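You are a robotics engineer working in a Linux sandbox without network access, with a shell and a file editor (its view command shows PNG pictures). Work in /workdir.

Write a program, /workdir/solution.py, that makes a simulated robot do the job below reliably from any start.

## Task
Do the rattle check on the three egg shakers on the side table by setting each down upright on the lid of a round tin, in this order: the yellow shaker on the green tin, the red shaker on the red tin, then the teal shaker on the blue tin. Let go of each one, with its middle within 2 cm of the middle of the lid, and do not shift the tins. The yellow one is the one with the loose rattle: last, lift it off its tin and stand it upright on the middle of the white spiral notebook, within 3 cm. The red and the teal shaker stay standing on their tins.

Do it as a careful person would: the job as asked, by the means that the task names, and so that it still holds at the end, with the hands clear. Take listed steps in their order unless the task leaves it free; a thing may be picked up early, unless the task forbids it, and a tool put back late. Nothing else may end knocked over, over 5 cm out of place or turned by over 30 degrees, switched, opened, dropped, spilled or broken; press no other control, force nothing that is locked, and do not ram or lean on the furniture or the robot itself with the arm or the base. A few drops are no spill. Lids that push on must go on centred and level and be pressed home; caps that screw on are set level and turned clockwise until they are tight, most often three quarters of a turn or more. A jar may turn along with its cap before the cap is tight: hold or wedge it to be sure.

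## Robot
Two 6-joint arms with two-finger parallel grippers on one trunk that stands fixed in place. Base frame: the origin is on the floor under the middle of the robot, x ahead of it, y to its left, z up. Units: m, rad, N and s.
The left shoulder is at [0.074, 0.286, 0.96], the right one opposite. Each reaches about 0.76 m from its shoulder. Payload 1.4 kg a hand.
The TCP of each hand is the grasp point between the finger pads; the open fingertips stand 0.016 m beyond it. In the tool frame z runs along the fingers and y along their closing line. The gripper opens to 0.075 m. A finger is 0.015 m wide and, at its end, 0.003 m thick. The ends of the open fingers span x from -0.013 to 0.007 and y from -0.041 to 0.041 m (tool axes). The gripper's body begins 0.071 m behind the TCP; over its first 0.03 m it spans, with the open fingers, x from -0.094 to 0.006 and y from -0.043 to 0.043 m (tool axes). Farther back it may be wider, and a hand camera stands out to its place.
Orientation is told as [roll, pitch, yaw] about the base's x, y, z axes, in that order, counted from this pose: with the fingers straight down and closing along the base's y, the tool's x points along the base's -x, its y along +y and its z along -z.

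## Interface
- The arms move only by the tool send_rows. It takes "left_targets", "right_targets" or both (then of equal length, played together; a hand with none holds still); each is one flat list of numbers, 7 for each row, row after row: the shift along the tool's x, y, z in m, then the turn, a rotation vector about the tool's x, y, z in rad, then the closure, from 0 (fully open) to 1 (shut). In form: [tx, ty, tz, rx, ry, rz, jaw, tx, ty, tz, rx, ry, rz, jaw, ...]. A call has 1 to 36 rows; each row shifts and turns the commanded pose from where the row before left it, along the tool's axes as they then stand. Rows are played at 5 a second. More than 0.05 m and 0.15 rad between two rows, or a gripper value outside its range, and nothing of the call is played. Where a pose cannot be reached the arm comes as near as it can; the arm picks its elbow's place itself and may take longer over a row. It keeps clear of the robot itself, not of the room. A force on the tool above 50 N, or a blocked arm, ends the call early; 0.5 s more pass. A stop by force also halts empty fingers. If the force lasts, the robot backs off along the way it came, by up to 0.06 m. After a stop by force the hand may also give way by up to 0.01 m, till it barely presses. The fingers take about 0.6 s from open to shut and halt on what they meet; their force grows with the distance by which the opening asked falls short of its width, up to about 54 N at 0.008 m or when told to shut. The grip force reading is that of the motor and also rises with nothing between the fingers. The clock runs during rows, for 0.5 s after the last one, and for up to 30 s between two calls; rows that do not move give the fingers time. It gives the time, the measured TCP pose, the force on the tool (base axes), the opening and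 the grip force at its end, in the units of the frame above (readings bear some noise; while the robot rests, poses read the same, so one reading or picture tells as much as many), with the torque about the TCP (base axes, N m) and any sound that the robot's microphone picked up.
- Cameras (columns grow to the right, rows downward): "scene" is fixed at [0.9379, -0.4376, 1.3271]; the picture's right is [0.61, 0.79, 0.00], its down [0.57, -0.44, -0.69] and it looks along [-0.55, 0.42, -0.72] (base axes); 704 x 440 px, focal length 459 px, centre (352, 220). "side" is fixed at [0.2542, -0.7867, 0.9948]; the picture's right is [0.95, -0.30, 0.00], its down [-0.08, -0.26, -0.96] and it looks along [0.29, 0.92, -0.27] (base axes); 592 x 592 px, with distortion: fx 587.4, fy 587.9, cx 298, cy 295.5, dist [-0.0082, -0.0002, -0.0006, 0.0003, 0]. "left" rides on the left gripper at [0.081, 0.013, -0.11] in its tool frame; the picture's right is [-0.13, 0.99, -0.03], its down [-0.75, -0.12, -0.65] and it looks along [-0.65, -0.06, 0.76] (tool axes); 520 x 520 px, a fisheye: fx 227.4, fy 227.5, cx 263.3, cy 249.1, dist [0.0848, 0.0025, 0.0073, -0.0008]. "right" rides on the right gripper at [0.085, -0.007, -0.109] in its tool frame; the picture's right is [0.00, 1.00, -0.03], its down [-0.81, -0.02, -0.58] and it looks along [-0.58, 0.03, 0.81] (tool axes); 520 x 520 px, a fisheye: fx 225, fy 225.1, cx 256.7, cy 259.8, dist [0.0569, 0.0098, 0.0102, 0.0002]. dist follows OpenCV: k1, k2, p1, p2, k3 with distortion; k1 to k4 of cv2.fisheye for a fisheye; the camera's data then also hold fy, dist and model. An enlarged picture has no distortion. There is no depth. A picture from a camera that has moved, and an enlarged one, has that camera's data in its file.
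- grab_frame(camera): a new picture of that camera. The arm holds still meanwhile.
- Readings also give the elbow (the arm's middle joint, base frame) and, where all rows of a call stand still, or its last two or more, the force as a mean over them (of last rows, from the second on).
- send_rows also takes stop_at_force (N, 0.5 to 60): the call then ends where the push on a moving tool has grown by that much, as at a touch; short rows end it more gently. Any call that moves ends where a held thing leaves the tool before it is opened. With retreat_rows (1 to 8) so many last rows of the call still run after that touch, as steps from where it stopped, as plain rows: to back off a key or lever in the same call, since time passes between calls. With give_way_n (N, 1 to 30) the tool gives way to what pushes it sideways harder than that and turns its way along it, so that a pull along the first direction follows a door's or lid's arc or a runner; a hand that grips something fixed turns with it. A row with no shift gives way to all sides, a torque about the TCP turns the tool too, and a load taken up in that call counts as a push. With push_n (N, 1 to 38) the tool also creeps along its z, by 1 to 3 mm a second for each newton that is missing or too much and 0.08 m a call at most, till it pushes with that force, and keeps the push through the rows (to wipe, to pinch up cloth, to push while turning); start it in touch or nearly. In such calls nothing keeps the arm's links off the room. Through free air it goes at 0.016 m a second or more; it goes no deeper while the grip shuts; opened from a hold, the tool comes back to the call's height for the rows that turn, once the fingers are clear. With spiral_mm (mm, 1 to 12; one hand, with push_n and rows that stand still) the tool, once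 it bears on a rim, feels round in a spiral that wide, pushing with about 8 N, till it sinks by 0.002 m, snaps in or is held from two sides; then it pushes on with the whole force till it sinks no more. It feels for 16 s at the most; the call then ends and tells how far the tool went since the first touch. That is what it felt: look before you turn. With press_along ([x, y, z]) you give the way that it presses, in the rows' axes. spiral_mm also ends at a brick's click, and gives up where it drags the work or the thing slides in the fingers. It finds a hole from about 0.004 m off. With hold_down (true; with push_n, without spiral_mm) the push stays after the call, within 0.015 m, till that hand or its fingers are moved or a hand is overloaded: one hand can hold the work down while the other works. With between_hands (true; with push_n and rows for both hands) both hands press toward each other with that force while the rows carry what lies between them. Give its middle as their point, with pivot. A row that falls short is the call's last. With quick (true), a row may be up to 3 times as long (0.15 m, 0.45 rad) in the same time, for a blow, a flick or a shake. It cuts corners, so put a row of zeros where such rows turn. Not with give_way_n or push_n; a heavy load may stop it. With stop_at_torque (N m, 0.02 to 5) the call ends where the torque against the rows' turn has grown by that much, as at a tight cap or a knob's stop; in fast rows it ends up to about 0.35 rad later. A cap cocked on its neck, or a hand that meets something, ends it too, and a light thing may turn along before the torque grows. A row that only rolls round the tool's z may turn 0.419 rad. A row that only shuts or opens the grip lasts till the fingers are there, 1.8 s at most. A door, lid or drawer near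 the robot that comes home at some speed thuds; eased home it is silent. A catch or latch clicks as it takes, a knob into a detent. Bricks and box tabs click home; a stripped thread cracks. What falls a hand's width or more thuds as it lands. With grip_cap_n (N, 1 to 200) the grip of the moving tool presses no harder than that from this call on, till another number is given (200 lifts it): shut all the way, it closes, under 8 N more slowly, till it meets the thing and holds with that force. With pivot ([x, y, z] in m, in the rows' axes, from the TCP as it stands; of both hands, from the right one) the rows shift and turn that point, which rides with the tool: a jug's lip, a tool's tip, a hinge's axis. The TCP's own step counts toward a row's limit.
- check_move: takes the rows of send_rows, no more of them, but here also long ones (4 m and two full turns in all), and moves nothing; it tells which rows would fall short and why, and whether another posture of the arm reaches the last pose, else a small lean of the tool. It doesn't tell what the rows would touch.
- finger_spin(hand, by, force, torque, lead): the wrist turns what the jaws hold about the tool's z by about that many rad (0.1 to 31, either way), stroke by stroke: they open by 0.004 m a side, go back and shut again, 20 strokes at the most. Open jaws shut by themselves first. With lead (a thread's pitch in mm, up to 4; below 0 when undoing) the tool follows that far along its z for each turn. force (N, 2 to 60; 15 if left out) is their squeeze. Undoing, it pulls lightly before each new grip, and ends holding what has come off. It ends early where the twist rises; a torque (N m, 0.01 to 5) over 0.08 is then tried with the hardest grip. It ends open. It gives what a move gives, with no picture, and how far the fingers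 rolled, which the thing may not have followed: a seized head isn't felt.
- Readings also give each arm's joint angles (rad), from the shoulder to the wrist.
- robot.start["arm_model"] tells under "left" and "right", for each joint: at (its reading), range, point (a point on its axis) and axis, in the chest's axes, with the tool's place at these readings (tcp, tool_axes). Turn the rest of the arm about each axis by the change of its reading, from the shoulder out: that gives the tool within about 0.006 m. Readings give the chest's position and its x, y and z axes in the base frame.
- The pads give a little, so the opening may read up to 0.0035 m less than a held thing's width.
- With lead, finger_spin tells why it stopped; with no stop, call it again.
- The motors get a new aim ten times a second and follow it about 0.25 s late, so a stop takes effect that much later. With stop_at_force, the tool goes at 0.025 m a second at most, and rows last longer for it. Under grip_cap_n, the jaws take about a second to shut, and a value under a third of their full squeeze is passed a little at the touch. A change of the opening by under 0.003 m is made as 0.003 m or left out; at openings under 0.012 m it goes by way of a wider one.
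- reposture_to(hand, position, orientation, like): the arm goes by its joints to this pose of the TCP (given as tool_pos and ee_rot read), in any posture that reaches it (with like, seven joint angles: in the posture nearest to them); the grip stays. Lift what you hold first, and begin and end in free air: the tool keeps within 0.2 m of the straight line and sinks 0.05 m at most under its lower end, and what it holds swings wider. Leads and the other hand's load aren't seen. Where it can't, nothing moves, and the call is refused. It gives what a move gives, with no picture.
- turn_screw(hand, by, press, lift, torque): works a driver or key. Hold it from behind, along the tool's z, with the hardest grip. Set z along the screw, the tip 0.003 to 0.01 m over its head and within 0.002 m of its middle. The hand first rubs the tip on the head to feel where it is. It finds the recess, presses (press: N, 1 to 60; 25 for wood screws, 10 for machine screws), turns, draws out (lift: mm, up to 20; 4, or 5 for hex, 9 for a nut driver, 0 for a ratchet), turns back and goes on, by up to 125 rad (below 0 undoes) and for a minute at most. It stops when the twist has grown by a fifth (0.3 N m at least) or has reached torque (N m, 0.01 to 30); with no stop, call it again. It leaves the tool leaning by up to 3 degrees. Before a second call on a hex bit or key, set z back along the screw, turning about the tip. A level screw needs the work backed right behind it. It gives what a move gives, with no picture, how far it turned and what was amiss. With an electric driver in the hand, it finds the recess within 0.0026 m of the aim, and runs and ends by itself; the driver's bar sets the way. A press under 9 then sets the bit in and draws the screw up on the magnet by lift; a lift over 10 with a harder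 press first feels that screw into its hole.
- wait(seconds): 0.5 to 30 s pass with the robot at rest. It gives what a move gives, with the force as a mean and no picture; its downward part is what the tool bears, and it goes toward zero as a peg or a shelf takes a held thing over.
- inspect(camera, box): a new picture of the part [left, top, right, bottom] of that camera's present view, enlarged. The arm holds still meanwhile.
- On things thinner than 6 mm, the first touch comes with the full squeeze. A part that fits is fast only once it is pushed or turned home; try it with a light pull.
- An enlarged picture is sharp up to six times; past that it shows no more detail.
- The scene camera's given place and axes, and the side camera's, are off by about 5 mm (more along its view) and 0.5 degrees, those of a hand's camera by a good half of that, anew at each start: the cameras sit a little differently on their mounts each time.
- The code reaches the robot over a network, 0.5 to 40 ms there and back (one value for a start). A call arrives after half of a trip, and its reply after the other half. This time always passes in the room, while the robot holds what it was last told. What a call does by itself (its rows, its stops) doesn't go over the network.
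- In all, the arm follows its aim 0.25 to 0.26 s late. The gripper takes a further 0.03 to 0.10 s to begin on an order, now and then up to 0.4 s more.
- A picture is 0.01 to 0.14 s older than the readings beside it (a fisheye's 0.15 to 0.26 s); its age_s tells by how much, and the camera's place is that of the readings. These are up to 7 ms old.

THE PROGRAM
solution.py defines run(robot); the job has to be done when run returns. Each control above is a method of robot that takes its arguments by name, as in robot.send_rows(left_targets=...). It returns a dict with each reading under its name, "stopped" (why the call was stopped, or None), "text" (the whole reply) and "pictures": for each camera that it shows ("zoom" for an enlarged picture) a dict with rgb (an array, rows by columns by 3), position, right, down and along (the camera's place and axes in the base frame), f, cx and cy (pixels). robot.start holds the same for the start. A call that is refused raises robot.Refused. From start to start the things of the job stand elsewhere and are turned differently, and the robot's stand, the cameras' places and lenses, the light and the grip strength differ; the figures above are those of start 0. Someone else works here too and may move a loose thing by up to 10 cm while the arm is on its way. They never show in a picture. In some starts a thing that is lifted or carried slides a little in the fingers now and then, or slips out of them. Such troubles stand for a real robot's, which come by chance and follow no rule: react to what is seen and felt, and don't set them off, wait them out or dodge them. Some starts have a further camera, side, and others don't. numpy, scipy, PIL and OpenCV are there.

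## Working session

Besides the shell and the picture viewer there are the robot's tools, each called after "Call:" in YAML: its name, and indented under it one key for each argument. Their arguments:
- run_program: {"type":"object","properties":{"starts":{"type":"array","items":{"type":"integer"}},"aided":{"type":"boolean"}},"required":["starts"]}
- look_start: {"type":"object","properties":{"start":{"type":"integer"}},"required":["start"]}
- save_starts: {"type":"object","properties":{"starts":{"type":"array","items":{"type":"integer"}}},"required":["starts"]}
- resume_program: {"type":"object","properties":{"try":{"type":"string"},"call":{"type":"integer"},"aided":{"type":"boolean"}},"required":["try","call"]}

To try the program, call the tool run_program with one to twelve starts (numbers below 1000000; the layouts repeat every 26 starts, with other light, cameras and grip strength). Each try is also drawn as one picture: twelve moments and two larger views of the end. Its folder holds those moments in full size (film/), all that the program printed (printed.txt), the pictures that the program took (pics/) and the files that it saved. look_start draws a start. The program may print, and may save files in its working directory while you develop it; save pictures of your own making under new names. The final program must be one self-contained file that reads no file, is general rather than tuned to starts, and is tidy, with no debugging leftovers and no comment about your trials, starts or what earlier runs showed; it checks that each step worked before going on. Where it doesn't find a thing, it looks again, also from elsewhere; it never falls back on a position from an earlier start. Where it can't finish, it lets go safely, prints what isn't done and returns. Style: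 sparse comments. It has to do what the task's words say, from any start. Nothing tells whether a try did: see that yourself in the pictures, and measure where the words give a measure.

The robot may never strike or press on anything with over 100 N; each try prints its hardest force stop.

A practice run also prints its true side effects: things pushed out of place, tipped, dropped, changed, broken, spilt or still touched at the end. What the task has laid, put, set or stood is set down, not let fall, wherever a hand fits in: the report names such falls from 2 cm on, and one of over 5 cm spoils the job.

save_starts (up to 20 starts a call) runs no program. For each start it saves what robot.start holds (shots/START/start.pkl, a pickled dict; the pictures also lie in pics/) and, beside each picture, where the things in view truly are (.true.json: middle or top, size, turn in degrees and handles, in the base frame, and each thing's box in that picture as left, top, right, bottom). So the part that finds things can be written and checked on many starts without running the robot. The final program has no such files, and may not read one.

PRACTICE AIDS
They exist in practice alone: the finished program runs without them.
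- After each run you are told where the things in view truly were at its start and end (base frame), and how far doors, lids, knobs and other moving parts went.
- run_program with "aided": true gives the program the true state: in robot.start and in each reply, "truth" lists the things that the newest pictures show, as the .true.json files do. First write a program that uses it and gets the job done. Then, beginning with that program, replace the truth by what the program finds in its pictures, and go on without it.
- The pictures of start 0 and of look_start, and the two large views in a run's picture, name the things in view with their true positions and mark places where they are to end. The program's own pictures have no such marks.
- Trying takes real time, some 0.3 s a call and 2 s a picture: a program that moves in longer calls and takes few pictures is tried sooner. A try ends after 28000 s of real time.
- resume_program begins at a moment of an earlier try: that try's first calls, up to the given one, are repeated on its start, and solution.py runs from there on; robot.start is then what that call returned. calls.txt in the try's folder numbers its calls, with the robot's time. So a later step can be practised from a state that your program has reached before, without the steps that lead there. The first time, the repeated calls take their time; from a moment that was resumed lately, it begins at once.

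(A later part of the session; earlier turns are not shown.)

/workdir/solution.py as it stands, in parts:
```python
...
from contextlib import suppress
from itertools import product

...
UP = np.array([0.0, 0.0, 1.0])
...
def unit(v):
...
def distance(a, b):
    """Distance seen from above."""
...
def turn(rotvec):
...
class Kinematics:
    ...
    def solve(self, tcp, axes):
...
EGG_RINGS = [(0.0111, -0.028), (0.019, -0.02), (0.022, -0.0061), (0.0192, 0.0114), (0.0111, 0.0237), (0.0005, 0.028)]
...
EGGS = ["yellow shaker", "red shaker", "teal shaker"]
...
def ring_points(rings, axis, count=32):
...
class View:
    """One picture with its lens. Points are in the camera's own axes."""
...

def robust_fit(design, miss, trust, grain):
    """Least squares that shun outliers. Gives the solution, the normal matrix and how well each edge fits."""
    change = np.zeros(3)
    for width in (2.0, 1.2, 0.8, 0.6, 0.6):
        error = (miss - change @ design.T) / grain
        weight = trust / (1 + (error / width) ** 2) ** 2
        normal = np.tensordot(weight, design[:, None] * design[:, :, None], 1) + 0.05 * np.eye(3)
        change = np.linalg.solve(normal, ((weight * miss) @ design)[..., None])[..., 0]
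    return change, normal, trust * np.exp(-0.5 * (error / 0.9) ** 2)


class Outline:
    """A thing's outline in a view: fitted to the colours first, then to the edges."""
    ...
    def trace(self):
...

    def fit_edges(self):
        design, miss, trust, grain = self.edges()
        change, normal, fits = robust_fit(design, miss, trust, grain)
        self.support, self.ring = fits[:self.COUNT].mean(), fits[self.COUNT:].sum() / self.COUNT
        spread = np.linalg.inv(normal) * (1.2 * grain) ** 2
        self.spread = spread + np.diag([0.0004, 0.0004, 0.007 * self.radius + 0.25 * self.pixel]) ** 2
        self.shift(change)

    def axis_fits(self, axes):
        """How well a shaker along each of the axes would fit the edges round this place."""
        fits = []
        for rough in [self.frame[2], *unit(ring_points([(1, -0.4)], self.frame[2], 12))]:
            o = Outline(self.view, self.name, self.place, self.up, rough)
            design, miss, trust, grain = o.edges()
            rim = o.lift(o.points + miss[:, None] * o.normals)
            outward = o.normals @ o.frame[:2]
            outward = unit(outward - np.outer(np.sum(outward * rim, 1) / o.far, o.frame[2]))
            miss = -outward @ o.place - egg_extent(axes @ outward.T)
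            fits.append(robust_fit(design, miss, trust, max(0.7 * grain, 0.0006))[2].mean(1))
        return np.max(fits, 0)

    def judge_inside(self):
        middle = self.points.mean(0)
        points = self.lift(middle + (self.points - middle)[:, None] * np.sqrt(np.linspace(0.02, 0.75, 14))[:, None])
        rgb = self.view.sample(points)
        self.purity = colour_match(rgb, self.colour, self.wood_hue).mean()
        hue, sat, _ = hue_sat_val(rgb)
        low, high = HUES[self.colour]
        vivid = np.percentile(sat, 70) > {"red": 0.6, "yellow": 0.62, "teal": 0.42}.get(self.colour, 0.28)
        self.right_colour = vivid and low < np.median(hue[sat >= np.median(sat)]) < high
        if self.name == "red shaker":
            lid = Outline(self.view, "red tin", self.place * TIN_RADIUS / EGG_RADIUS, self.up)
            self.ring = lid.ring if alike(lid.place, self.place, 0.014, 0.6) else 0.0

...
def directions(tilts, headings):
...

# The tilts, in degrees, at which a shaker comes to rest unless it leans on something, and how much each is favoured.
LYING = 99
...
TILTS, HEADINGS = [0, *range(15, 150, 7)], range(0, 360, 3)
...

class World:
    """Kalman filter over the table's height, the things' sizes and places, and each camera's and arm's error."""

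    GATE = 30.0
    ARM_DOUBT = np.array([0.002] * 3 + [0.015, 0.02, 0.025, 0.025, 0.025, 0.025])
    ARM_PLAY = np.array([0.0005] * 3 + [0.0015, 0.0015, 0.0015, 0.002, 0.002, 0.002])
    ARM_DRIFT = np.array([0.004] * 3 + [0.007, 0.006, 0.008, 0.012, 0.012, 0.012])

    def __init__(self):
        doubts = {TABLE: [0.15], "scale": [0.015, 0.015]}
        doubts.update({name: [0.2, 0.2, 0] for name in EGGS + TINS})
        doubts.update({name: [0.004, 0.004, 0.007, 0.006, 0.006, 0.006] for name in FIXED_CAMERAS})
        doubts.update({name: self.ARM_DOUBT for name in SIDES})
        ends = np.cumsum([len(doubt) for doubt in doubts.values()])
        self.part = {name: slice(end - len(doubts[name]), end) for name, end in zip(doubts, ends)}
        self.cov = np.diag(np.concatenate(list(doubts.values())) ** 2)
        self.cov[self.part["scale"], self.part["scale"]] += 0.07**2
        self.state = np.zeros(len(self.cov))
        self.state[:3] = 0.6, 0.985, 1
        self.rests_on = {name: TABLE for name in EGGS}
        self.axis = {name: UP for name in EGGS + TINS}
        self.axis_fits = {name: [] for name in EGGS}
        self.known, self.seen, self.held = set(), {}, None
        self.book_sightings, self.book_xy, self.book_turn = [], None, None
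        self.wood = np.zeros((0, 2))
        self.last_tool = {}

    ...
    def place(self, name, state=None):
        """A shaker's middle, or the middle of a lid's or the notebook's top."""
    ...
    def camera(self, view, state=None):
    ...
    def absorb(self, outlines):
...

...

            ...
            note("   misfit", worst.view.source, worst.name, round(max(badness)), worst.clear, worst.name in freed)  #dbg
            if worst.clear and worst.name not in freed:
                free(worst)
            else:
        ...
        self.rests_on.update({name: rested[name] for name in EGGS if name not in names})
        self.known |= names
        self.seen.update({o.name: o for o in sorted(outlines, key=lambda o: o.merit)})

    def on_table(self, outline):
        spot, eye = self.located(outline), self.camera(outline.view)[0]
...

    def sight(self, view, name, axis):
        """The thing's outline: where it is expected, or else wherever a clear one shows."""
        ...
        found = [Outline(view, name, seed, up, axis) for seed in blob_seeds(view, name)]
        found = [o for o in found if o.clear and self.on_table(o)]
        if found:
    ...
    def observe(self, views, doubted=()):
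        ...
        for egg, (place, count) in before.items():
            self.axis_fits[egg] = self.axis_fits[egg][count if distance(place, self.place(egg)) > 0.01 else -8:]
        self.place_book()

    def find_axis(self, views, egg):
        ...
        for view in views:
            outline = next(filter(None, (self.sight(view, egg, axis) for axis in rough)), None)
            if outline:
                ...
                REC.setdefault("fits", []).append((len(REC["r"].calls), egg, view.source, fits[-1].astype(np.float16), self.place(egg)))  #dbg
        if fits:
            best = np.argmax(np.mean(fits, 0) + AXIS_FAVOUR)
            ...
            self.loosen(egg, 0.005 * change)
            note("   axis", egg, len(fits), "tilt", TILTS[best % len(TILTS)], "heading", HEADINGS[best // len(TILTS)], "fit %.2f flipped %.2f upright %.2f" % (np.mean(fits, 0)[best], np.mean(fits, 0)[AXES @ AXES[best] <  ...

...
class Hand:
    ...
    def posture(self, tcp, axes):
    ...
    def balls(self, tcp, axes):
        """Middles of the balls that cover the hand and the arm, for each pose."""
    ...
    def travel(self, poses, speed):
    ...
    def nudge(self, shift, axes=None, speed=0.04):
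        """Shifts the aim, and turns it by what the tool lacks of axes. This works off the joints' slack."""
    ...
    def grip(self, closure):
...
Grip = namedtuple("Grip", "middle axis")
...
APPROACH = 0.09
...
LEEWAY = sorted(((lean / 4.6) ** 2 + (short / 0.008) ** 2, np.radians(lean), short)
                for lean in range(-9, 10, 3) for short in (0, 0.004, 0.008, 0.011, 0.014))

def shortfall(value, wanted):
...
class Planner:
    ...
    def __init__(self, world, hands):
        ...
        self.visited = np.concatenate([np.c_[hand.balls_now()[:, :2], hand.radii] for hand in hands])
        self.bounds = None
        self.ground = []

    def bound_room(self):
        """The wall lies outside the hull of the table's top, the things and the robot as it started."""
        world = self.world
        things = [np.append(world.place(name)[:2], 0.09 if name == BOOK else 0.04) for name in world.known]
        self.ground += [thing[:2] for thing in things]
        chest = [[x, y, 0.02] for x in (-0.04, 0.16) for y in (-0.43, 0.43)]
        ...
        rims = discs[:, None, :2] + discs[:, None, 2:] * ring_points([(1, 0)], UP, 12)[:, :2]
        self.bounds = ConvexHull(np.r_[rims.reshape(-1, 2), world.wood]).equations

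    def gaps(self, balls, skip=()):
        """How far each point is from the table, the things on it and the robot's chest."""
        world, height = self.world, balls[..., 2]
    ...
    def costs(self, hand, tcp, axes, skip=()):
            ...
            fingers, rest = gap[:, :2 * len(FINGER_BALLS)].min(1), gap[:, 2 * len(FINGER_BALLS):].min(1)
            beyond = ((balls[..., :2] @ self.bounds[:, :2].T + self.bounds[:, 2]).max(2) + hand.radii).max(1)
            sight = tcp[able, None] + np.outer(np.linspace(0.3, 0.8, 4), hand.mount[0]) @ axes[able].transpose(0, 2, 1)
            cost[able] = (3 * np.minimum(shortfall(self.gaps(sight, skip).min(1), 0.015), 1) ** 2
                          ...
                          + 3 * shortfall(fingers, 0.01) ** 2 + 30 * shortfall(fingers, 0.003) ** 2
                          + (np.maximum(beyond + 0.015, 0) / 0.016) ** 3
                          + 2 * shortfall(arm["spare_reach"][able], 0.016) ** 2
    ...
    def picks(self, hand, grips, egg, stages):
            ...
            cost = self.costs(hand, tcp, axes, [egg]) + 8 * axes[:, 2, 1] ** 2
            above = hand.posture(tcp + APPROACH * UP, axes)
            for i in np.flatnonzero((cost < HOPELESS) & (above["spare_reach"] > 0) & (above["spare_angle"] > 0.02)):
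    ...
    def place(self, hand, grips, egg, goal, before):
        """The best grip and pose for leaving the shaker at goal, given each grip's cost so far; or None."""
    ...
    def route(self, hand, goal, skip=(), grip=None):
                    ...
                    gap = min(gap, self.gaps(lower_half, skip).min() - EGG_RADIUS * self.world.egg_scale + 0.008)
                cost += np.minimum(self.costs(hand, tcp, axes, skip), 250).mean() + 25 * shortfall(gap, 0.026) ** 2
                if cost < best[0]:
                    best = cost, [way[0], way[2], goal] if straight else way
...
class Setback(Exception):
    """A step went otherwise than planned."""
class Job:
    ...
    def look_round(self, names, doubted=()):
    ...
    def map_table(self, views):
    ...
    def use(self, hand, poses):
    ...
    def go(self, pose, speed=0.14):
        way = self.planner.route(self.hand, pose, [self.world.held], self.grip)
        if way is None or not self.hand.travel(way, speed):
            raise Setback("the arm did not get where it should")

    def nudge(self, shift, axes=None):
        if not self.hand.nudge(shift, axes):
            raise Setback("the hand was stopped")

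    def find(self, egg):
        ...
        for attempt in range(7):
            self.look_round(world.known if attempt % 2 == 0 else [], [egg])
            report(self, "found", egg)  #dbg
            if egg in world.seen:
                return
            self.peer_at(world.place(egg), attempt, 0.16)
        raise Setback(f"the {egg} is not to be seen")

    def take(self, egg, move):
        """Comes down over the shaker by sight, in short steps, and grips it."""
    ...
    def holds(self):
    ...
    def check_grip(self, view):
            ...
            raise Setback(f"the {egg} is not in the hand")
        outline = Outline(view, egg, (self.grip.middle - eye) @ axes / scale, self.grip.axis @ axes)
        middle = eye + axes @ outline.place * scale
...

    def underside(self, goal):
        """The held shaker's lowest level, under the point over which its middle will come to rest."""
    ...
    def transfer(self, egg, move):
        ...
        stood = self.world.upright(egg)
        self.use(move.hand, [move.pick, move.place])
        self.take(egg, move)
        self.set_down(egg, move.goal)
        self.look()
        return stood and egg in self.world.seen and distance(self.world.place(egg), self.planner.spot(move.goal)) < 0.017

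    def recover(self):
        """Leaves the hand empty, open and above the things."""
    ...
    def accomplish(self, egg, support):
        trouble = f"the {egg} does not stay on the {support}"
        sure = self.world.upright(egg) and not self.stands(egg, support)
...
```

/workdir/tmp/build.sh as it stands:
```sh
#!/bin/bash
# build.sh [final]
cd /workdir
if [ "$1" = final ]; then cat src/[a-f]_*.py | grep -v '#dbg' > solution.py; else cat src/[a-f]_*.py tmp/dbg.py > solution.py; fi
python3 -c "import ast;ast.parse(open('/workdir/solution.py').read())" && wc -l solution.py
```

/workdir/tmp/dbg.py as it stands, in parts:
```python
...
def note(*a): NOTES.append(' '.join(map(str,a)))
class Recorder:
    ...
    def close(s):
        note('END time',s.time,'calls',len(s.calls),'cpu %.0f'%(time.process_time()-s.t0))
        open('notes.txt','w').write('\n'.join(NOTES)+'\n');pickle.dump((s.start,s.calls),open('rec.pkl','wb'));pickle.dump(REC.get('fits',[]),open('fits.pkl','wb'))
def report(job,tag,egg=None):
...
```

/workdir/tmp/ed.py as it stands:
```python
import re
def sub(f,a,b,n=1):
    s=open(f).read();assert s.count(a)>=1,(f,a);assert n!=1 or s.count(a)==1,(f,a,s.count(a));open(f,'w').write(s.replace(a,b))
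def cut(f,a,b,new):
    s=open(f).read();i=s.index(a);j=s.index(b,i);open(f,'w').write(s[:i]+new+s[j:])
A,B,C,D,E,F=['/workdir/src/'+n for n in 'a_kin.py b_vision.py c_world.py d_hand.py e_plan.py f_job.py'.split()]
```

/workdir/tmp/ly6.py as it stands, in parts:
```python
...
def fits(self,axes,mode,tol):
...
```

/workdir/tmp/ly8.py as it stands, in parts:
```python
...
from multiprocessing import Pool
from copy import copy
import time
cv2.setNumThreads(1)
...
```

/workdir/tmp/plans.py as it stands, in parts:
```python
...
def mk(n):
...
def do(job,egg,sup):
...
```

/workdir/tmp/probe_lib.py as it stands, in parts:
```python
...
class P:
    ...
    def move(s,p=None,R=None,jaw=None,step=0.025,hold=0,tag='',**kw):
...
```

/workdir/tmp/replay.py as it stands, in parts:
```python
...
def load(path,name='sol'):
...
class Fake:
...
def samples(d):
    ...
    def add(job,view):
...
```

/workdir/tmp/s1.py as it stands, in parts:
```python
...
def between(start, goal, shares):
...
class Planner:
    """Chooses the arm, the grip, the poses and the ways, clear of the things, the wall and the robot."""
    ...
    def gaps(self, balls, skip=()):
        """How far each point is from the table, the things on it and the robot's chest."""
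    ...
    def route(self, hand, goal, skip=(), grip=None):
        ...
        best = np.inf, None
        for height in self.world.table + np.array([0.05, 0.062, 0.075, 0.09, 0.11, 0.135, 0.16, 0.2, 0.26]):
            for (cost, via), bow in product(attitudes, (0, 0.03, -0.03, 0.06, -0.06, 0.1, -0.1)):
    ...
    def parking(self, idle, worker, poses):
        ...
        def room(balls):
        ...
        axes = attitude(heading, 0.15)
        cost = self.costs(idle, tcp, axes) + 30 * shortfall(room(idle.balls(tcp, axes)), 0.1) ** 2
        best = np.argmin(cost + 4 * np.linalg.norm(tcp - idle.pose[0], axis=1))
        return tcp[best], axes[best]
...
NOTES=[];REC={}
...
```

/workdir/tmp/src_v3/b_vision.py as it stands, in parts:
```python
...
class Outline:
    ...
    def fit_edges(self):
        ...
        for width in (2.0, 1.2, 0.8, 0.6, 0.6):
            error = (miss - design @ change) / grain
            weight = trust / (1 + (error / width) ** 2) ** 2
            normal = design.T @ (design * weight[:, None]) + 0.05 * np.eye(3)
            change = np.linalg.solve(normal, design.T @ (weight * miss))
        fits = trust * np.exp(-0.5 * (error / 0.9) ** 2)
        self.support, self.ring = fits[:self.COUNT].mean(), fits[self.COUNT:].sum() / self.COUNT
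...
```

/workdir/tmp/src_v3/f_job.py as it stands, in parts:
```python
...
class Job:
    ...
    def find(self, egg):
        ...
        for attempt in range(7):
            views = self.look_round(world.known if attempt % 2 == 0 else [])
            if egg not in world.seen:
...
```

View /workdir/tmp/v.png

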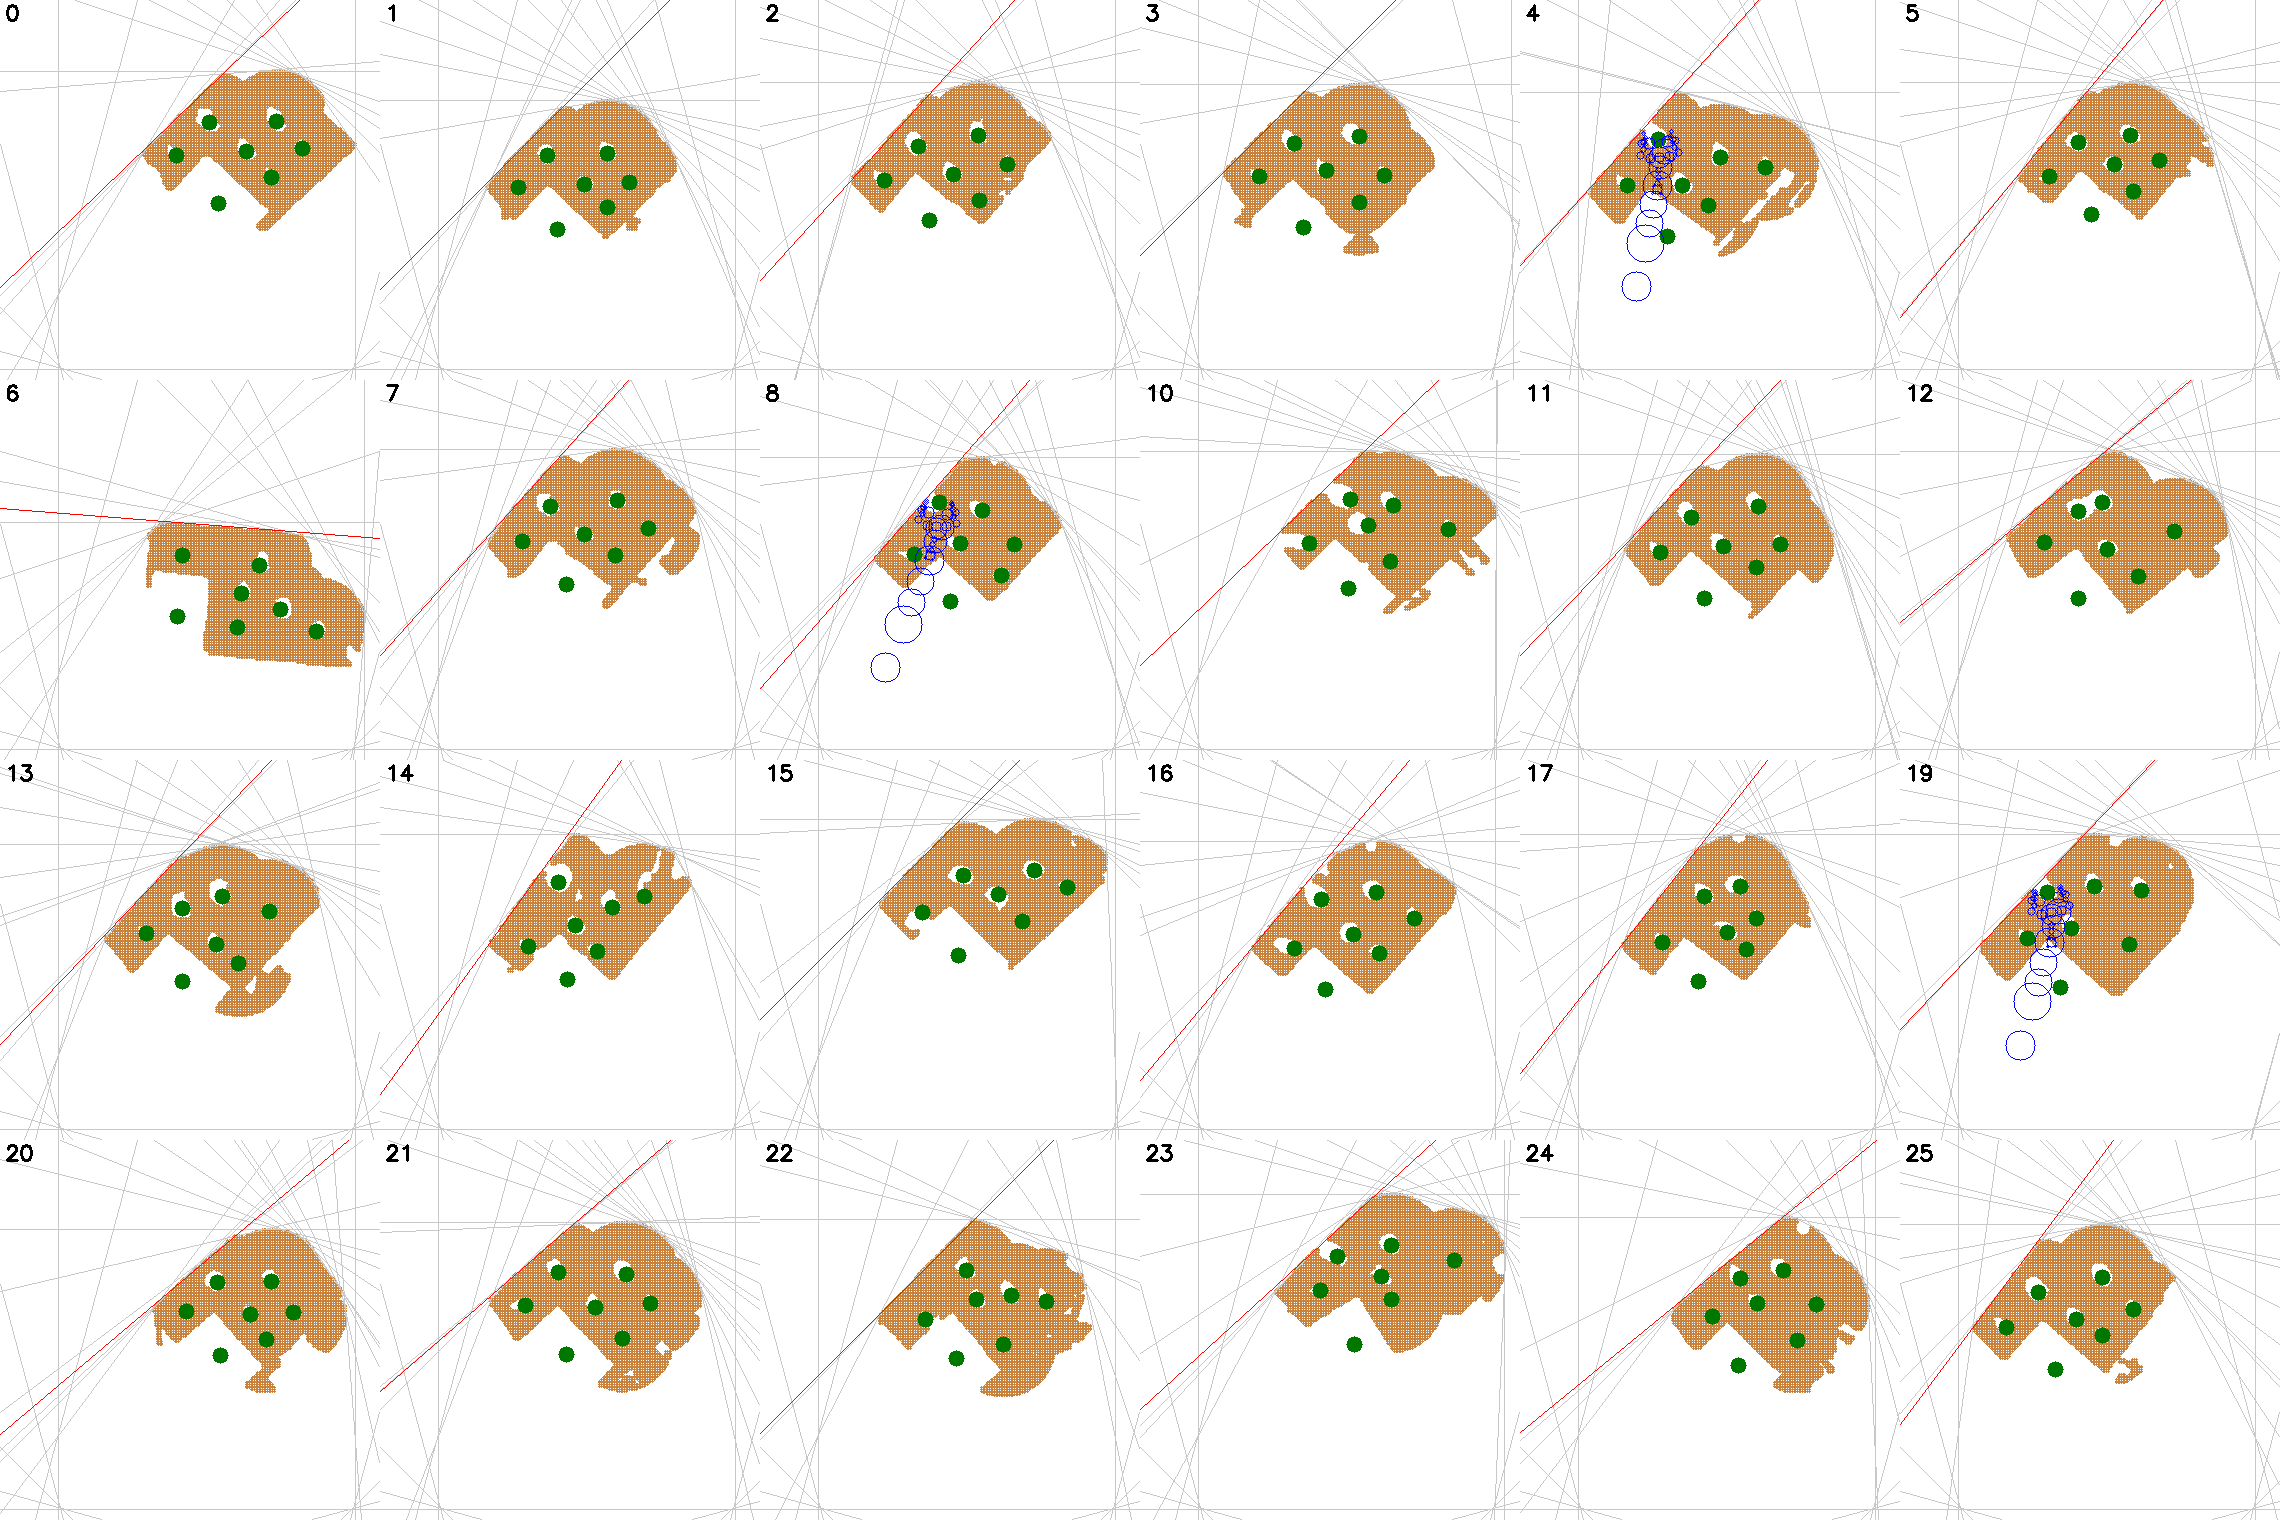

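```bash
cd /workdir && python3 - <<'E'
import sys;sys.path.insert(0,'tmp')
from ed import *
sub(A,"from itertools","from copy import copy\nfrom itertools")
cut(B,"    def axis_fits","    def judge_inside",'''    def along(self, axis):
        """A shaker's outline fitted anew, turned about its bulk to lie along axis."""
        other = copy(self)
        other.axis, other.body = axis, ring_points(EGG_RINGS, axis)
        other.place = self.place + 0.0015 * (axis - self.axis)
        other.trace()
        for strictness in (1, 1, 1.4):
            other.fit_edges(strictness)
        return other

    def axis_fits(self, axes):
        rough = max(map(self.along, axes[::5]), key=lambda o: o.support)
        return np.array([rough.along(axis).support for axis in axes])

''')
sub(B,"def fit_edges(self):","def fit_edges(self, strictness=1):")
sub(B,"robust_fit(design, miss, trust, grain)\n        self.support","robust_fit(design, miss, trust, grain / strictness)\n        self.support")
cut(B,"        error = (miss - change @","    return change, normal","""        error = (miss - design @ change) / grain
        weighted = design.T * trust / (1 + (error / width) ** 2) ** 2
        normal = weighted @ design + 0.05 * np.eye(3)
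        change = np.linalg.solve(normal, weighted @ miss)
""")
cut(C,"# The tilts, in degrees","class World",'''# A shaker rests on its foot or on one of the two widest bands of its side, unless it leans on something.
LYING = 99
RESTING_AXES = np.r_[[UP], directions([78, LYING], range(0, 360, 6))]
AXES = np.r_[RESTING_AXES, directions([42, 60, 118], range(0, 360, 12))]
AXIS_FAVOUR = 0.05 * (np.arange(len(AXES)) < len(RESTING_AXES)) + 0.03 * (AXES[:, 2] == 1)


''')
sub(C,"0.6, 0.985, 1","0.6, 0.99, 1")
sub(C,"""            self.axis_fits[egg] = self.axis_fits[egg][count if distance(place, self.place(egg)) > 0.01 else -8:]
""","""            if distance(place, self.place(egg)) > 0.01:
                del self.axis_fits[egg][:count]
""")
cut(C,"            outline = next(filter(None, (self.sight(view, egg","                REC.set","""            outlines = list(filter(None, (self.sight(view, egg, axis) for axis in rough)))
            if outlines:
                fits.append(max(outlines, key=lambda o: o.merit).axis_fits(AXES @ self.camera(view)[1]))
""")
cut(C,"                REC.set","        if fits:","")
sub(C,'TILTS[best % len(TILTS)], "heading", HEADINGS[best // len(TILTS)]','round(np.degrees(np.arccos(AXES[best, 2]))), "heading", round(np.degrees(np.arctan2(AXES[best, 1], AXES[best, 0])))')
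sub(C,"self.known, self.seen, self.held = set(), {}, None","self.known, self.seen, self.lost, self.held = set(), {}, set(), None")
sub(C,"if worst.clear and worst.name not in freed:","if self.believes(worst) and worst.name not in freed:")
sub(C,"if o.clear and self.on_table(o)]","if self.believes(o) and self.on_table(o)]")
sub(C,"    def on_table(self","""    def believes(self, outline):
        return outline.clear or (outline.name in self.lost and outline.likely and outline.purity > 0.85)

    def on_table(self""")
sub(C,"        self.known |= names\n","        self.known, self.lost = self.known | names, self.lost - names\n")
sub(E,"range(-9, 10, 3)","range(-12, 13, 3)")
sub(E,"""        self.bounds = None
        self.ground = []
""","""        self.bounds = self.wall = None
        self.ground, self.failed_picks, self.bumps = [], [], 0
""")
cut(E,'        """The wall lies outside',"        self.ground +=",'''        """There is room inside the hull of the table's top, the things and the robot as it started.

        Its side that runs along the table's edge is taken for the wall.
        """
        world = self.world
        things = [np.append(world.place(name)[:2], 0.01 if name in EGGS else 0.04) for name in world.known]
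''')
sub(E,"world.wood]).equations\n","""world.wood]).equations
        along = np.sum(world.wood @ self.bounds[:, :2].T + self.bounds[:, 2] > -0.02, 0)
        self.wall = along >= max(along.max(), 180)
""")
sub(E,"beyond = ((balls[..., :2] @ self.bounds[:, :2].T + self.bounds[:, 2]).max(2) + hand.radii).max(1)\n",
"""beyond = (balls[..., :2] @ self.bounds[:, :2].T + hand.radii[:, None]).max(1) + self.bounds[:, 2]
            in_wall = beyond[:, self.wall].max(1, initial=-1) + 0.005 * min(self.bumps, 3)
""")
sub(E,"(np.maximum(beyond + 0.015, 0) / 0.016) ** 3","(np.maximum(beyond.max(1) + 0.015, 0) / 0.016) ** 3 + 22 * np.clip(in_wall / 0.008, 0, 1) ** 2")
sub(E,"            above = hand.posture(tcp + APPROACH","""            for failed in self.failed_picks:
                cost += 7 * ((distance(tcp, failed[0]) < 0.015) & (np.sum(axes * failed[1], (1, 2)) > 2.85))
            above = hand.posture(tcp + APPROACH""")
sub(E,"""                cost += np.minimum(self.costs(hand, tcp, axes, skip), 250).mean() + 25 * shortfall(gap, 0.026) ** 2
""","""                costs = np.minimum(self.costs(hand, tcp, axes, skip), 80)
                cost += costs.mean() + 0.3 * (costs.max() - costs[0]) + 25 * shortfall(gap, 0.026) ** 2
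""")
sub(F,"""            if egg in world.seen:
                return
""","""            if egg in world.seen:
                self.map_table(views[:1])
                return
            if attempt:
                world.lost.add(egg)
""")
sub(F,"            self.look_round(world.known if attempt % 2","            views = self.look_round(world.known if attempt % 2")
sub(F,"""        if way is None or not self.hand.travel(way, speed):
            raise Setback("the arm did not get where it should")
""","""        if way is None:
            raise Setback("there is no free way for the arm")
        self.check_move(self.hand.travel(way, speed))
""")
sub(F,"""        if not self.hand.nudge(shift, axes):
            raise Setback("the hand was stopped")
""","""        self.check_move(self.hand.nudge(shift, axes))

    def check_move(self, came_through):
        if self.world.held and not self.holds():
            raise Setback(f"the {self.world.held} has left the fingers")
        if not came_through:
            self.planner.bumps += 1
            raise Setback("the arm was stopped")
""")
cut(F,"        outline = Outline(view, egg, (self.grip.middle","    def underside",'''        across = unit(np.cross(self.grip.middle - eye, [0, 1, 0]))
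        for slide in (0, 0.012, -0.012, 0.024, -0.024):
            outline = Outline(view, egg, (self.grip.middle + slide * across - eye) @ axes / scale, self.grip.axis @ axes)
            middle = eye + axes @ outline.place * scale
            note("   held", round(outline.support, 2), round(outline.match, 2), (middle * 1000).round(1), self.hand.width)  #dbg
            if outline.likely and abs(middle[1]) < 0.008:
                self.grip = Grip(middle, self.grip.axis)
                return

''')
sub(F,"""        self.use(move.hand, [move.pick, move.place])
        self.take(egg, move)
""","""        self.use(move.hand, [move.pick, move.place])
        try:
            self.take(egg, move)
        except Setback:
            self.planner.failed_picks.append(move.pick)
            raise
""")
sub(F,"        trouble = f\"the {egg} does not stay","        self.planner.bumps = 0\n        trouble = f\"the {egg} does not stay")
sub('tmp/dbg.py',";pickle.dump(REC.get('fits',[]),open('fits.pkl','wb'))","")
E
tmp/build.sh
cat > tmp/ev11.py <<'E'
"""In-hand tilt estimate on held samples; axis verdict on standing eggs."""
import sys,glob,numpy as np,os
sys.path.insert(0,'/workdir/tmp')
from replay import *
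from multiprocessing import Pool
S=load('/workdir/solution.py');S.cv2.setNumThreads(1)
T=np.arange(-45,46,5)
def one(d):
    out=[]
    for s in [s for s in samples(d) if s['held']][::2]:
        v=S.View(s['pic'],s['side']);n=s['held'];seed,axis=s['things'][n]
        o=S.Outline(v,n,seed,axis)
        if not o.likely: continue
        y=s['mount'][1][1]
        f=o.axis_fits(S.turn(np.outer(np.radians(T),y))@axis);out.append(f)
    return out
with Pool(2) as p: X=np.array(sum(p.map(one,[os.path.dirname(f) for f in glob.glob('/workdir/runs/*/samples.pkl')]),[]))
np.set_printoptions(precision=2,linewidth=200)
print(len(X),X.mean(0));print(np.bincount(X.argmax(1),minlength=len(T)));print(np.percentile(X.max(1)-X[:,9],[50,90,95,99,100]))
E
OMP_NUM_THREADS=1 python3 tmp/ev11.py
```

```text
1617 solution.py
191 [0.31 0.33 0.37 0.41 0.47 0.52 0.56 0.6  0.65 0.68 0.67 0.65 0.62 0.59 0.55 0.51 0.49 0.47 0.44]
[ 0  0  0  0  0  0  0  3 31 70 43 27 14  2  0  0  1  0  0]
[0.01 0.04 0.05 0.09 0.29]
```

```bash
cd /workdir && python3 - <<'E'
import sys;sys.path.insert(0,'tmp')
from ed import *
f='tmp/ev11.py'
sub(f,"if s['held']][::2]","if s['held']]")
sub(f,"out.append(f)\n","out.append(f)\n        if f.max()-f[9]>0.08: print(d,s['call'],n,T[f.argmax()],f.max().round(2),f[9].round(2),round(o.support,2),[t['tilt'] for t in s['truth'] if t['name']=='egg shaker'])\n")
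E
OMP_NUM_THREADS=1 python3 tmp/ev11.py
```

```text
/workdir/runs/008_start1 65 teal shaker 10 0.74 0.65 0.76 [0, 0, 0]
371 [0.3  0.33 0.36 0.41 0.47 0.52 0.55 0.6  0.65 0.68 0.67 0.64 0.62 0.59 0.55 0.51 0.49 0.47 0.44]
[  0   0   0   0   2   0   1   6  62 136  83  48  27   4   1   0   1   0   0]
[0.01 0.04 0.06 0.09 0.29]
```

```bash
cd /workdir && export OMP_NUM_THREADS=1; (python3 tmp/plans.py n 0 1 2 3 4 5 6 7 8 10 11 12 32 > tmp/p1.txt 2>&1 &  python3 tmp/plans.py n 13 14 15 16 17 19 20 21 22 23 24 25 34 > tmp/p2.txt 2>&1; wait); cat tmp/p1.txt tmp/p2.txt
```

```text
0  [r [0.0] 32>32 0s r0/2] [r [0.1] 40>40 0s r0/2] [l [3.6] 52>55 0s r0/1] [r [0.3] 32>32 0s r0/0/2]
1  [l [0.2] 32>32 0s r0/0/2] [r [0.2] 32>32 0s r0/0/2] [l [0.2] 36>36 0s r0/0/2] [l [0.9] 30>30 0s r0/2]
2  [l [0.0] 32>32 0s r0/0/2] [r [0.1] 42>42 0s r0/0/2] [l [0.0] 32>32 0s r0/0/2] [l [0.5] 30>30 0s r0/2]
3  [r [0.0] 32>32 0s r0/2] [r [0.1] 40>40 0s r0/2] [l [0.0] 32>32 0s r0/0/2] [r [0.4] 32>32 0s r0/0/2]
4  [l [0.0] 32>32 0s r0/0/2] [r [0.0] 34>34 0s r0/0/2] [l [0.4] 44>44 0s r0/0/2] [r [0.4] 34>34 0s r0/0/2]
5  [r [0.2] 32>32 0s r0/2] [r [0.3] 42>42 0s r0/2] [l [0.2] 34>34 0s r0/0/2] [r [1.0] 30>30 0s r0/0/2]
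6  [l [0.0] 30>30 0s r0/2] [r [0.4] 16>16 0s r0/0/2] [r [0.1] 30>30 0s r0/0/2] [r [0.4] 30>30 0s r0/0/2]
7  [r [0.1] 34>34 0s r0/2] [r [0.7] 46>46 0s r0/2] [l [0.2] 44>44 0s r0/2] [r [0.6] 34>34 0s r0/0/2]
8  [l [0.3] 32>32 0s r0/0/2] [r [1.6] 46>49 0s r0/0/2] [l [3.6] 50>53 0s r0/0/2] [l [1.1] 28>28 0s r0/2]
10  [r [0.0] 32>32 0s r0/2] [r [0.1] 42>42 0s r0/2] [l [10.1,17.6] 52>58 1s r0/0/2] [r [0.5] 32>32 0s r0/0/2]
11  [l [0.0] 32>32 0s r0/0/2] [r [0.3] 44>44 0s r0/0/2] [l [0.0] 32>32 0s r0/2] [r [0.4] 30>30 0s r0/0/2]
12  [r [0.0] 32>32 0s r0/2] [r [4.2] 50>53 0s r0/1] [l [0.1] 40>40 0s r0/0/2] [r [0.3] 32>32 0s r0/0/2]
32  [l [0.0] 30>30 0s r0/2] [r [0.5] 18>18 0s r0/0/2] [l [0.1] 38>38 0s r0/0/2] [r [0.4] 30>30 0s r25/0/2]
13  [l [0.0] 32>32 0s r0/0/2] [r [0.0] 40>40 0s r0/0/2] [l [0.0] 32>32 0s r0/0/2] [l [0.3] 32>32 0s r0/2]
14  [l [0.1] 32>32 0s r0/0/2] [r [0.1] 36>36 0s r0/0/2] [l [1.9] 48>51 0s r0/0/2] [l [0.8] 30>30 0s r0/2]
15  [r [0.0] 38>38 0s r0/2] [r [0.7] 46>49 0s r0/2] [l [8.3,17.1] 52>55 0s r0/2] [r [0.3] 38>38 0s r0/0/2]
16  [r [0.3] 32>32 0s r0/2] [r [0.5] 44>44 0s r0/2] [l [0.4] 40>40 0s r0/0/2] [r [1.1] 28>28 0s r0/0/2]
17  [r [0.2] 32>32 0s r0/2] [r [2.5] 50>53 0s r0/2] [l [0.3] 42>42 0s r0/0/2] [r [1.0] 30>30 0s r0/0/2]
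19  [l [0.0] 32>32 0s r0/2] [r [5.3] 50>56 0s r0/0/1] [l [1.3] 46>49 0s r0/0/2] [l [0.4] 30>30 0s r0/2]
20  [r [0.3] 32>32 0s r0/2] [r [0.3] 32>32 0s r0/2] [r [0.9] 38>41 0s r0/0/2] [r [1.2] 28>28 0s r0/2]
21  [l [0.0] 32>32 0s r0/0/2] [r [0.0] 36>36 0s r0/0/2] [l [0.0] 38>38 0s r0/2] [l [0.3] 32>32 0s r0/0/2]
22  [r [0.1] 32>32 0s r0/2] [r [0.1] 32>32 0s r0/2] [l [4.5] 50>53 0s r0/0/2] [r [0.8] 30>30 0s r0/0/2]
23  [r [0.0] 36>36 0s r0/2] [r [5.9] 50>53 0s r0/1] [l [5.1] 50>56 0s r0/0/1] [r [0.5] 36>36 0s r0/0/2]
24  [r [0.3] 32>32 0s r0/2] [r [0.3] 38>38 0s r0/2] [r [1.1] 44>44 0s r0/0/2] [r [1.1] 28>28 0s r0/2]
25  [r [0.0] 32>32 0s r0/0/2] [r [0.6] 44>47 0s r0/2] [l [0.0] 32>32 0s r0/0/2] [l [0.4] 30>30 0s r0/2]
34  [l [0.3] 32>32 0s r0/0/2] [r [2.5] 48>51 0s r0/0/2] [l [4.7] 50>53 0s r0/0/2] [l [1.0] 28>28 0s r0/2]
```

```bash
cd /workdir && export OMP_NUM_THREADS=1; python3 -u tmp/ev11.py | head -12; cat > tmp/r32.py <<'E'
import sys;sys.path.insert(0,'/workdir/tmp')
from plans import *
r0=S.Planner.route
def route(self,hand,goal,skip=(),grip=None):
    way=r0(self,hand,goal,skip,grip)
    if float(S.NOTES[-1].split()[1])>8:
        print(hand.side,S.NOTES[-1],'table',self.world.table)
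        for p in (hand.pose,goal): print('  end',self.costs(hand,p[0][None],p[1][None],skip),hand.posture(p[0][None],p[1][None])['joints'])
        tcp,axes=S.between(hand.pose,goal,np.linspace(0,1,10));a=hand.posture(tcp,axes);b=hand.balls(tcp,axes);g=self.gaps(b,skip)-hand.radii
        x=(b[...,:2]@self.bounds[:,:2].T+self.bounds[:,2]).max(2)+hand.radii
        print(self.costs(hand,tcp,axes,skip),a['spare_angle'],g.min(1),g.argmin(1),x.max(1),x.argmax(1),sep='\n')
    return way
S.Planner.route=route
job=mk(32)
for s in S.STEPS: print(do(job,*s))
E
python3 tmp/r32.py
```

```text
/workdir/runs/008_start6 99 yellow shaker 10 0.64 0.56 0.67 [0, 0, 0]
/workdir/runs/008_start1 65 teal shaker 10 0.74 0.65 0.76 [0, 0, 0]
/workdir/runs/006_start1 50 red shaker 25 0.66 0.56 0.67 [0, 0, 0]
/workdir/runs/009_start16 63 teal shaker 10 0.61 0.52 0.64 [0, 0, 0]
/workdir/runs/007_start0 95 yellow shaker -25 0.67 0.55 0.69 [1, 0, 0]
/workdir/runs/009_start12 64 red shaker -5 0.61 0.32 0.69 [0, 9, 0]
371 [0.3  0.33 0.36 0.41 0.47 0.52 0.55 0.6  0.65 0.68 0.67 0.64 0.62 0.59 0.55 0.51 0.49 0.47 0.44]
[  0   0   0   0   2   0   1   6  62 136  83  48  27   4   1   0   1   0   0]
[0.01 0.04 0.06 0.09 0.29]
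(' [l [0.0] 30>30 0s r0/2]', True)
(' [r [0.5] 18>18 0s r0/0/2]', True)
(' [l [0.1] 38>38 0s r0/0/2]', True)
left    route 25.1 [array([ 0.488, -0.155,  0.26 ]), array([0.315, 0.042, 0.26 ]), array([0.053, 0.06 , 0.306]), array([0.053, 0.06 , 0.306])] table 0.6137436015602752
  end [0.0036] [[ 0.8226  1.2402  0.8502  0.3849  1.5256 -0.0876]]
  end [0.0004] [[ 1.6131 -0.0592  2.1138  0.9324  1.565  -0.038 ]]
[  0.0036   0.007    0.0108   0.014    0.016    0.0161 980.6273 354.123    0.0043   0.0004]
[0.8153 1.0523 1.2358 1.2146 1.1602 1.0811 0.9805 0.8624 0.7337 0.6035]
[ 0.0619  0.0826  0.0915  0.0878  0.0446  0.0128 -0.014  -0.0072  0.0107  0.0289]
[ 0  8  0 14 14 12  8  8  8  0]
[-0.0553 -0.1033 -0.1417 -0.1281 -0.1145 -0.1015 -0.0902 -0.0781 -0.0679 -0.0452]
[20 20 42 42 42 42 42 41 41 14]
(' [r [0.4] 30>30 0s r25/0/2]', True)
```

```bash
cd /workdir && export OMP_NUM_THREADS=1; python3 - <<'E'
import sys;sys.path.insert(0,'tmp')
from ed import *
sub(E,"0.16, 0.2, 0.26]):","0.16, 0.2, 0.26, 0.32, 0.38]):")
sub(E,"""        cost = self.costs(idle, tcp, axes) + 30 * shortfall(room(idle.balls(tcp, axes)), 0.1) ** 2
""","""        balls = idle.balls(tcp, axes)
        cost = self.costs(idle, tcp, axes) + 30 * shortfall(room(balls), 0.1) ** 2
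        cost += 10 * shortfall((self.gaps(balls) - idle.radii).min(1), 0.06) ** 2
""")
cut(F,"            if outline.likely and abs(middle[1]) < 0.008:","    def underside","""            if outline.likely and abs(middle[1]) < 0.008:
                swivels = turn(np.outer(np.radians([0, *range(-45, 46, 5)]), [0, 1, 0])) @ self.grip.axis
                fits = outline.axis_fits(swivels[:None if outline.support < 0.65 else 1] @ axes)
                self.grip = Grip(middle, swivels[np.argmax(fits) if max(fits) > fits[0] + 0.15 else 0])
                return

""")
E
tmp/build.sh; python3 tmp/r32.py; (python3 tmp/plans.py 1 6 32 1 5 > tmp/p1.txt 2>&1 &  python3 tmp/plans.py 2 6 8 14 20 > tmp/p2.txt 2>&1; wait); cat tmp/p1.txt tmp/p2.txt
```

```text
1621 solution.py
(' [l [0.0] 30>30 0s r0/2]', True)
(' [r [0.5] 18>18 0s r0/0/2]', True)
(' [l [0.1] 38>38 0s r0/0/2]', True)
(' [r [0.4] 30>30 0s r4/0/2]', True)
6 y t [ 0.29 -0.09  0.64]  [l [31.4,27.8] -3>-3L 7s r0/2] [r [18.7] 53>-40S 2s r0/0/2] [l [0.1] 24>24 0s r0/0/2]
6 r t [ 0.34 -0.29  0.64]  [r [30.9] -9>-13L 5s r0/0/2] [r [18.3] -39>54S 1s r0/0/3] [r [0.1] 22>22 0s r0/2]
6 t t [ 0.55 -0.05  0.64]  [r [20.3] 55>-40S 1s r0/4] [r [0.2] 20>20 0s r0/3]
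6 y n [0.38 0.05 0.64]  [r [19.1] 51>-39S 2s r0/0/2] [l [0.4] 22>22 0s r0/0/2]
32 y t [ 0.31 -0.07  0.64]  [r [28.2] -9>-9L 6s r0/0/2] [r [18.7] -39>51S 1s r2/8] [l [0.0] 28>28 0s r0/0/2]
32 r t [ 0.3  -0.28  0.64]  [r [28.7] -10>-9L 6s r0/0/2] [r [18.7] -39>51S 1s r0/2/8] [l [0.0] 30>30 0s r1/0/2]
32 t t [0.49 0.08 0.64]  [r [28.3] 33>33L 5s r7/0/3] [r [18.3] -39>51S 1s r0/2] [r [0.1] 20>20 0s r0/3]
32 y t [ 0.37 -0.03  0.64]  [l [32.8,27.9] 27>27L 6s r0/1/2] [r [18.7] -39>51S 1s r1/0/2] [l [0.5] 26>26 0s r0/1/2]
1 y t [ 0.42 -0.07  0.59]  [r [21.2] 51>-39S 1s r0/2] [l [0.2] 32>32 0s r0/0/2]
1 r t [ 0.53 -0.07  0.59]  [r [21.8] 53>-39S 1s r0/0/3] [r [0.2] 32>32 0s r0/2]
1 t t [0.51 0.16 0.59]  [l [27.7,30.5] 53>-39S 4s r0/0/4] [l [0.2] 36>36 0s r1/2]
1 y n [0.4  0.07 0.59]  [r [18.5] 57>-36S 2s r0/0/2] [l [1.0] 14>14 1s r0/0/2]
5 y t [ 0.5  -0.07  0.59]  [r [25.9,31.7] 55>-37S 3s r1/4] [r [0.2] 32>32 0s r0/2]
5 r t [ 0.59 -0.07  0.59]  [r [32.3,41.7] 29>27L 9s r0/3] [r [20.8] 53>-37S 1s r0/2] [r [0.3] 42>42 0s r0/2]
5 t t [0.5  0.21 0.59]  [l [25.9,32.5] 58>-30S 4s r0/2] [l [0.3] 42>42 0s r0/0/2]
5 y t [0.52 0.01 0.59]  [l [39.0,34.7,43.6] 42>39L 10s r0/0/2] [r [21.8] 53>-37S 1s r0/0/2] [r [1.2] 8>8 0s r0/0/2]
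6 y t [ 0.28 -0.15  0.64]  [r [27.9] -15>-15L 6s r0/0/2] [r [18.4] -39>54S 1s r0/3] [l [0.1] 24>24 0s r1/0/2]
6 r t [ 0.28 -0.27  0.64]  [r [29.3] -21>-21L 5s r0/0/2] [r [19.2] 53>-40S 2s r1/3] [l [0.2] 32>32 0s r0/0/2]
6 t t [0.52 0.07 0.64]  [r [20.5] 53>-39S 1s r2/1/3] [r [0.3] 16>16 0s r0/3]
6 y t [ 0.36 -0.08  0.64]  [r [21.7] 53>-39S 2s r1/5] [l [0.5] 18>18 0s r0/1/2]
8 y t [ 0.5  -0.06  0.59]  [r [22.2] 54>-37S 1s r0/2] [l [0.3] 32>32 0s r0/0/2]
8 r t [ 0.6  -0.1   0.59]  [r [32.1,40.9] 33>33L 9s r0/0/2] [r [21.3] -39>54S 1s r1/2] [r [1.6] 46>49 0s r0/2]
8 t t [0.58 0.11 0.59]  [l [33.1,42.5] 33>33L 8s r0/0/2] [r [23.0] -39>54S 1s r0/0/2] [l [3.9] 50>53 0s r0/0/3]
8 y t [ 0.48 -0.04  0.59]  [l [30.1] 21>21L 4s r0/1] [r [20.4] -39>54S 1s r0/0/2] [r [1.3] 32>32 1s r0/0/2]
14 y t [ 0.49 -0.09  0.59]  [r [19.2] 53>-37S 1s r0/2] [l [0.1] 32>32 0s r0/0/2]
14 r t [ 0.64 -0.15  0.59]  [r [19.7] 53>-37S 1s r0/0/2] [r [0.1] 32>32 0s r0/2]
14 t t [0.52 0.17 0.59]  [l [28.7,31.5] 51>-39S 3s r0/1/4] [l [2.0] 48>51 0s r1/3]
14 y n [0.49 0.08 0.59]  [l [30.6] 33>33L 3s r0/2] [r [19.9] -39>54S 1s r0/1/2] [r [0.9] 20>20 0s r0/0/2]
20 y t [ 0.43 -0.22  0.58]  [r [21.7] 53>-37S 1s r0/2] [r [0.3] 32>32 0s r0/2]
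20 r t [ 0.62 -0.27  0.58]  [r [32.1,40.9] 33>33L 10s r0/2] [r [21.4] -39>51S 1s r1/2] [r [0.3] 32>32 0s r0/2]
20 t t [0.55 0.05 0.58]  [r [32.0] 33>33L 3s r0/0/2] [r [21.5] -39>51S 1s r0/2] [r [0.4] 42>42 0s r0/3]
20 y t [ 0.47 -0.14  0.58]  [r [24.1,33.1] 51>-36S 5s r0/2] [r [1.3] 32>32 0s r0/2]
```

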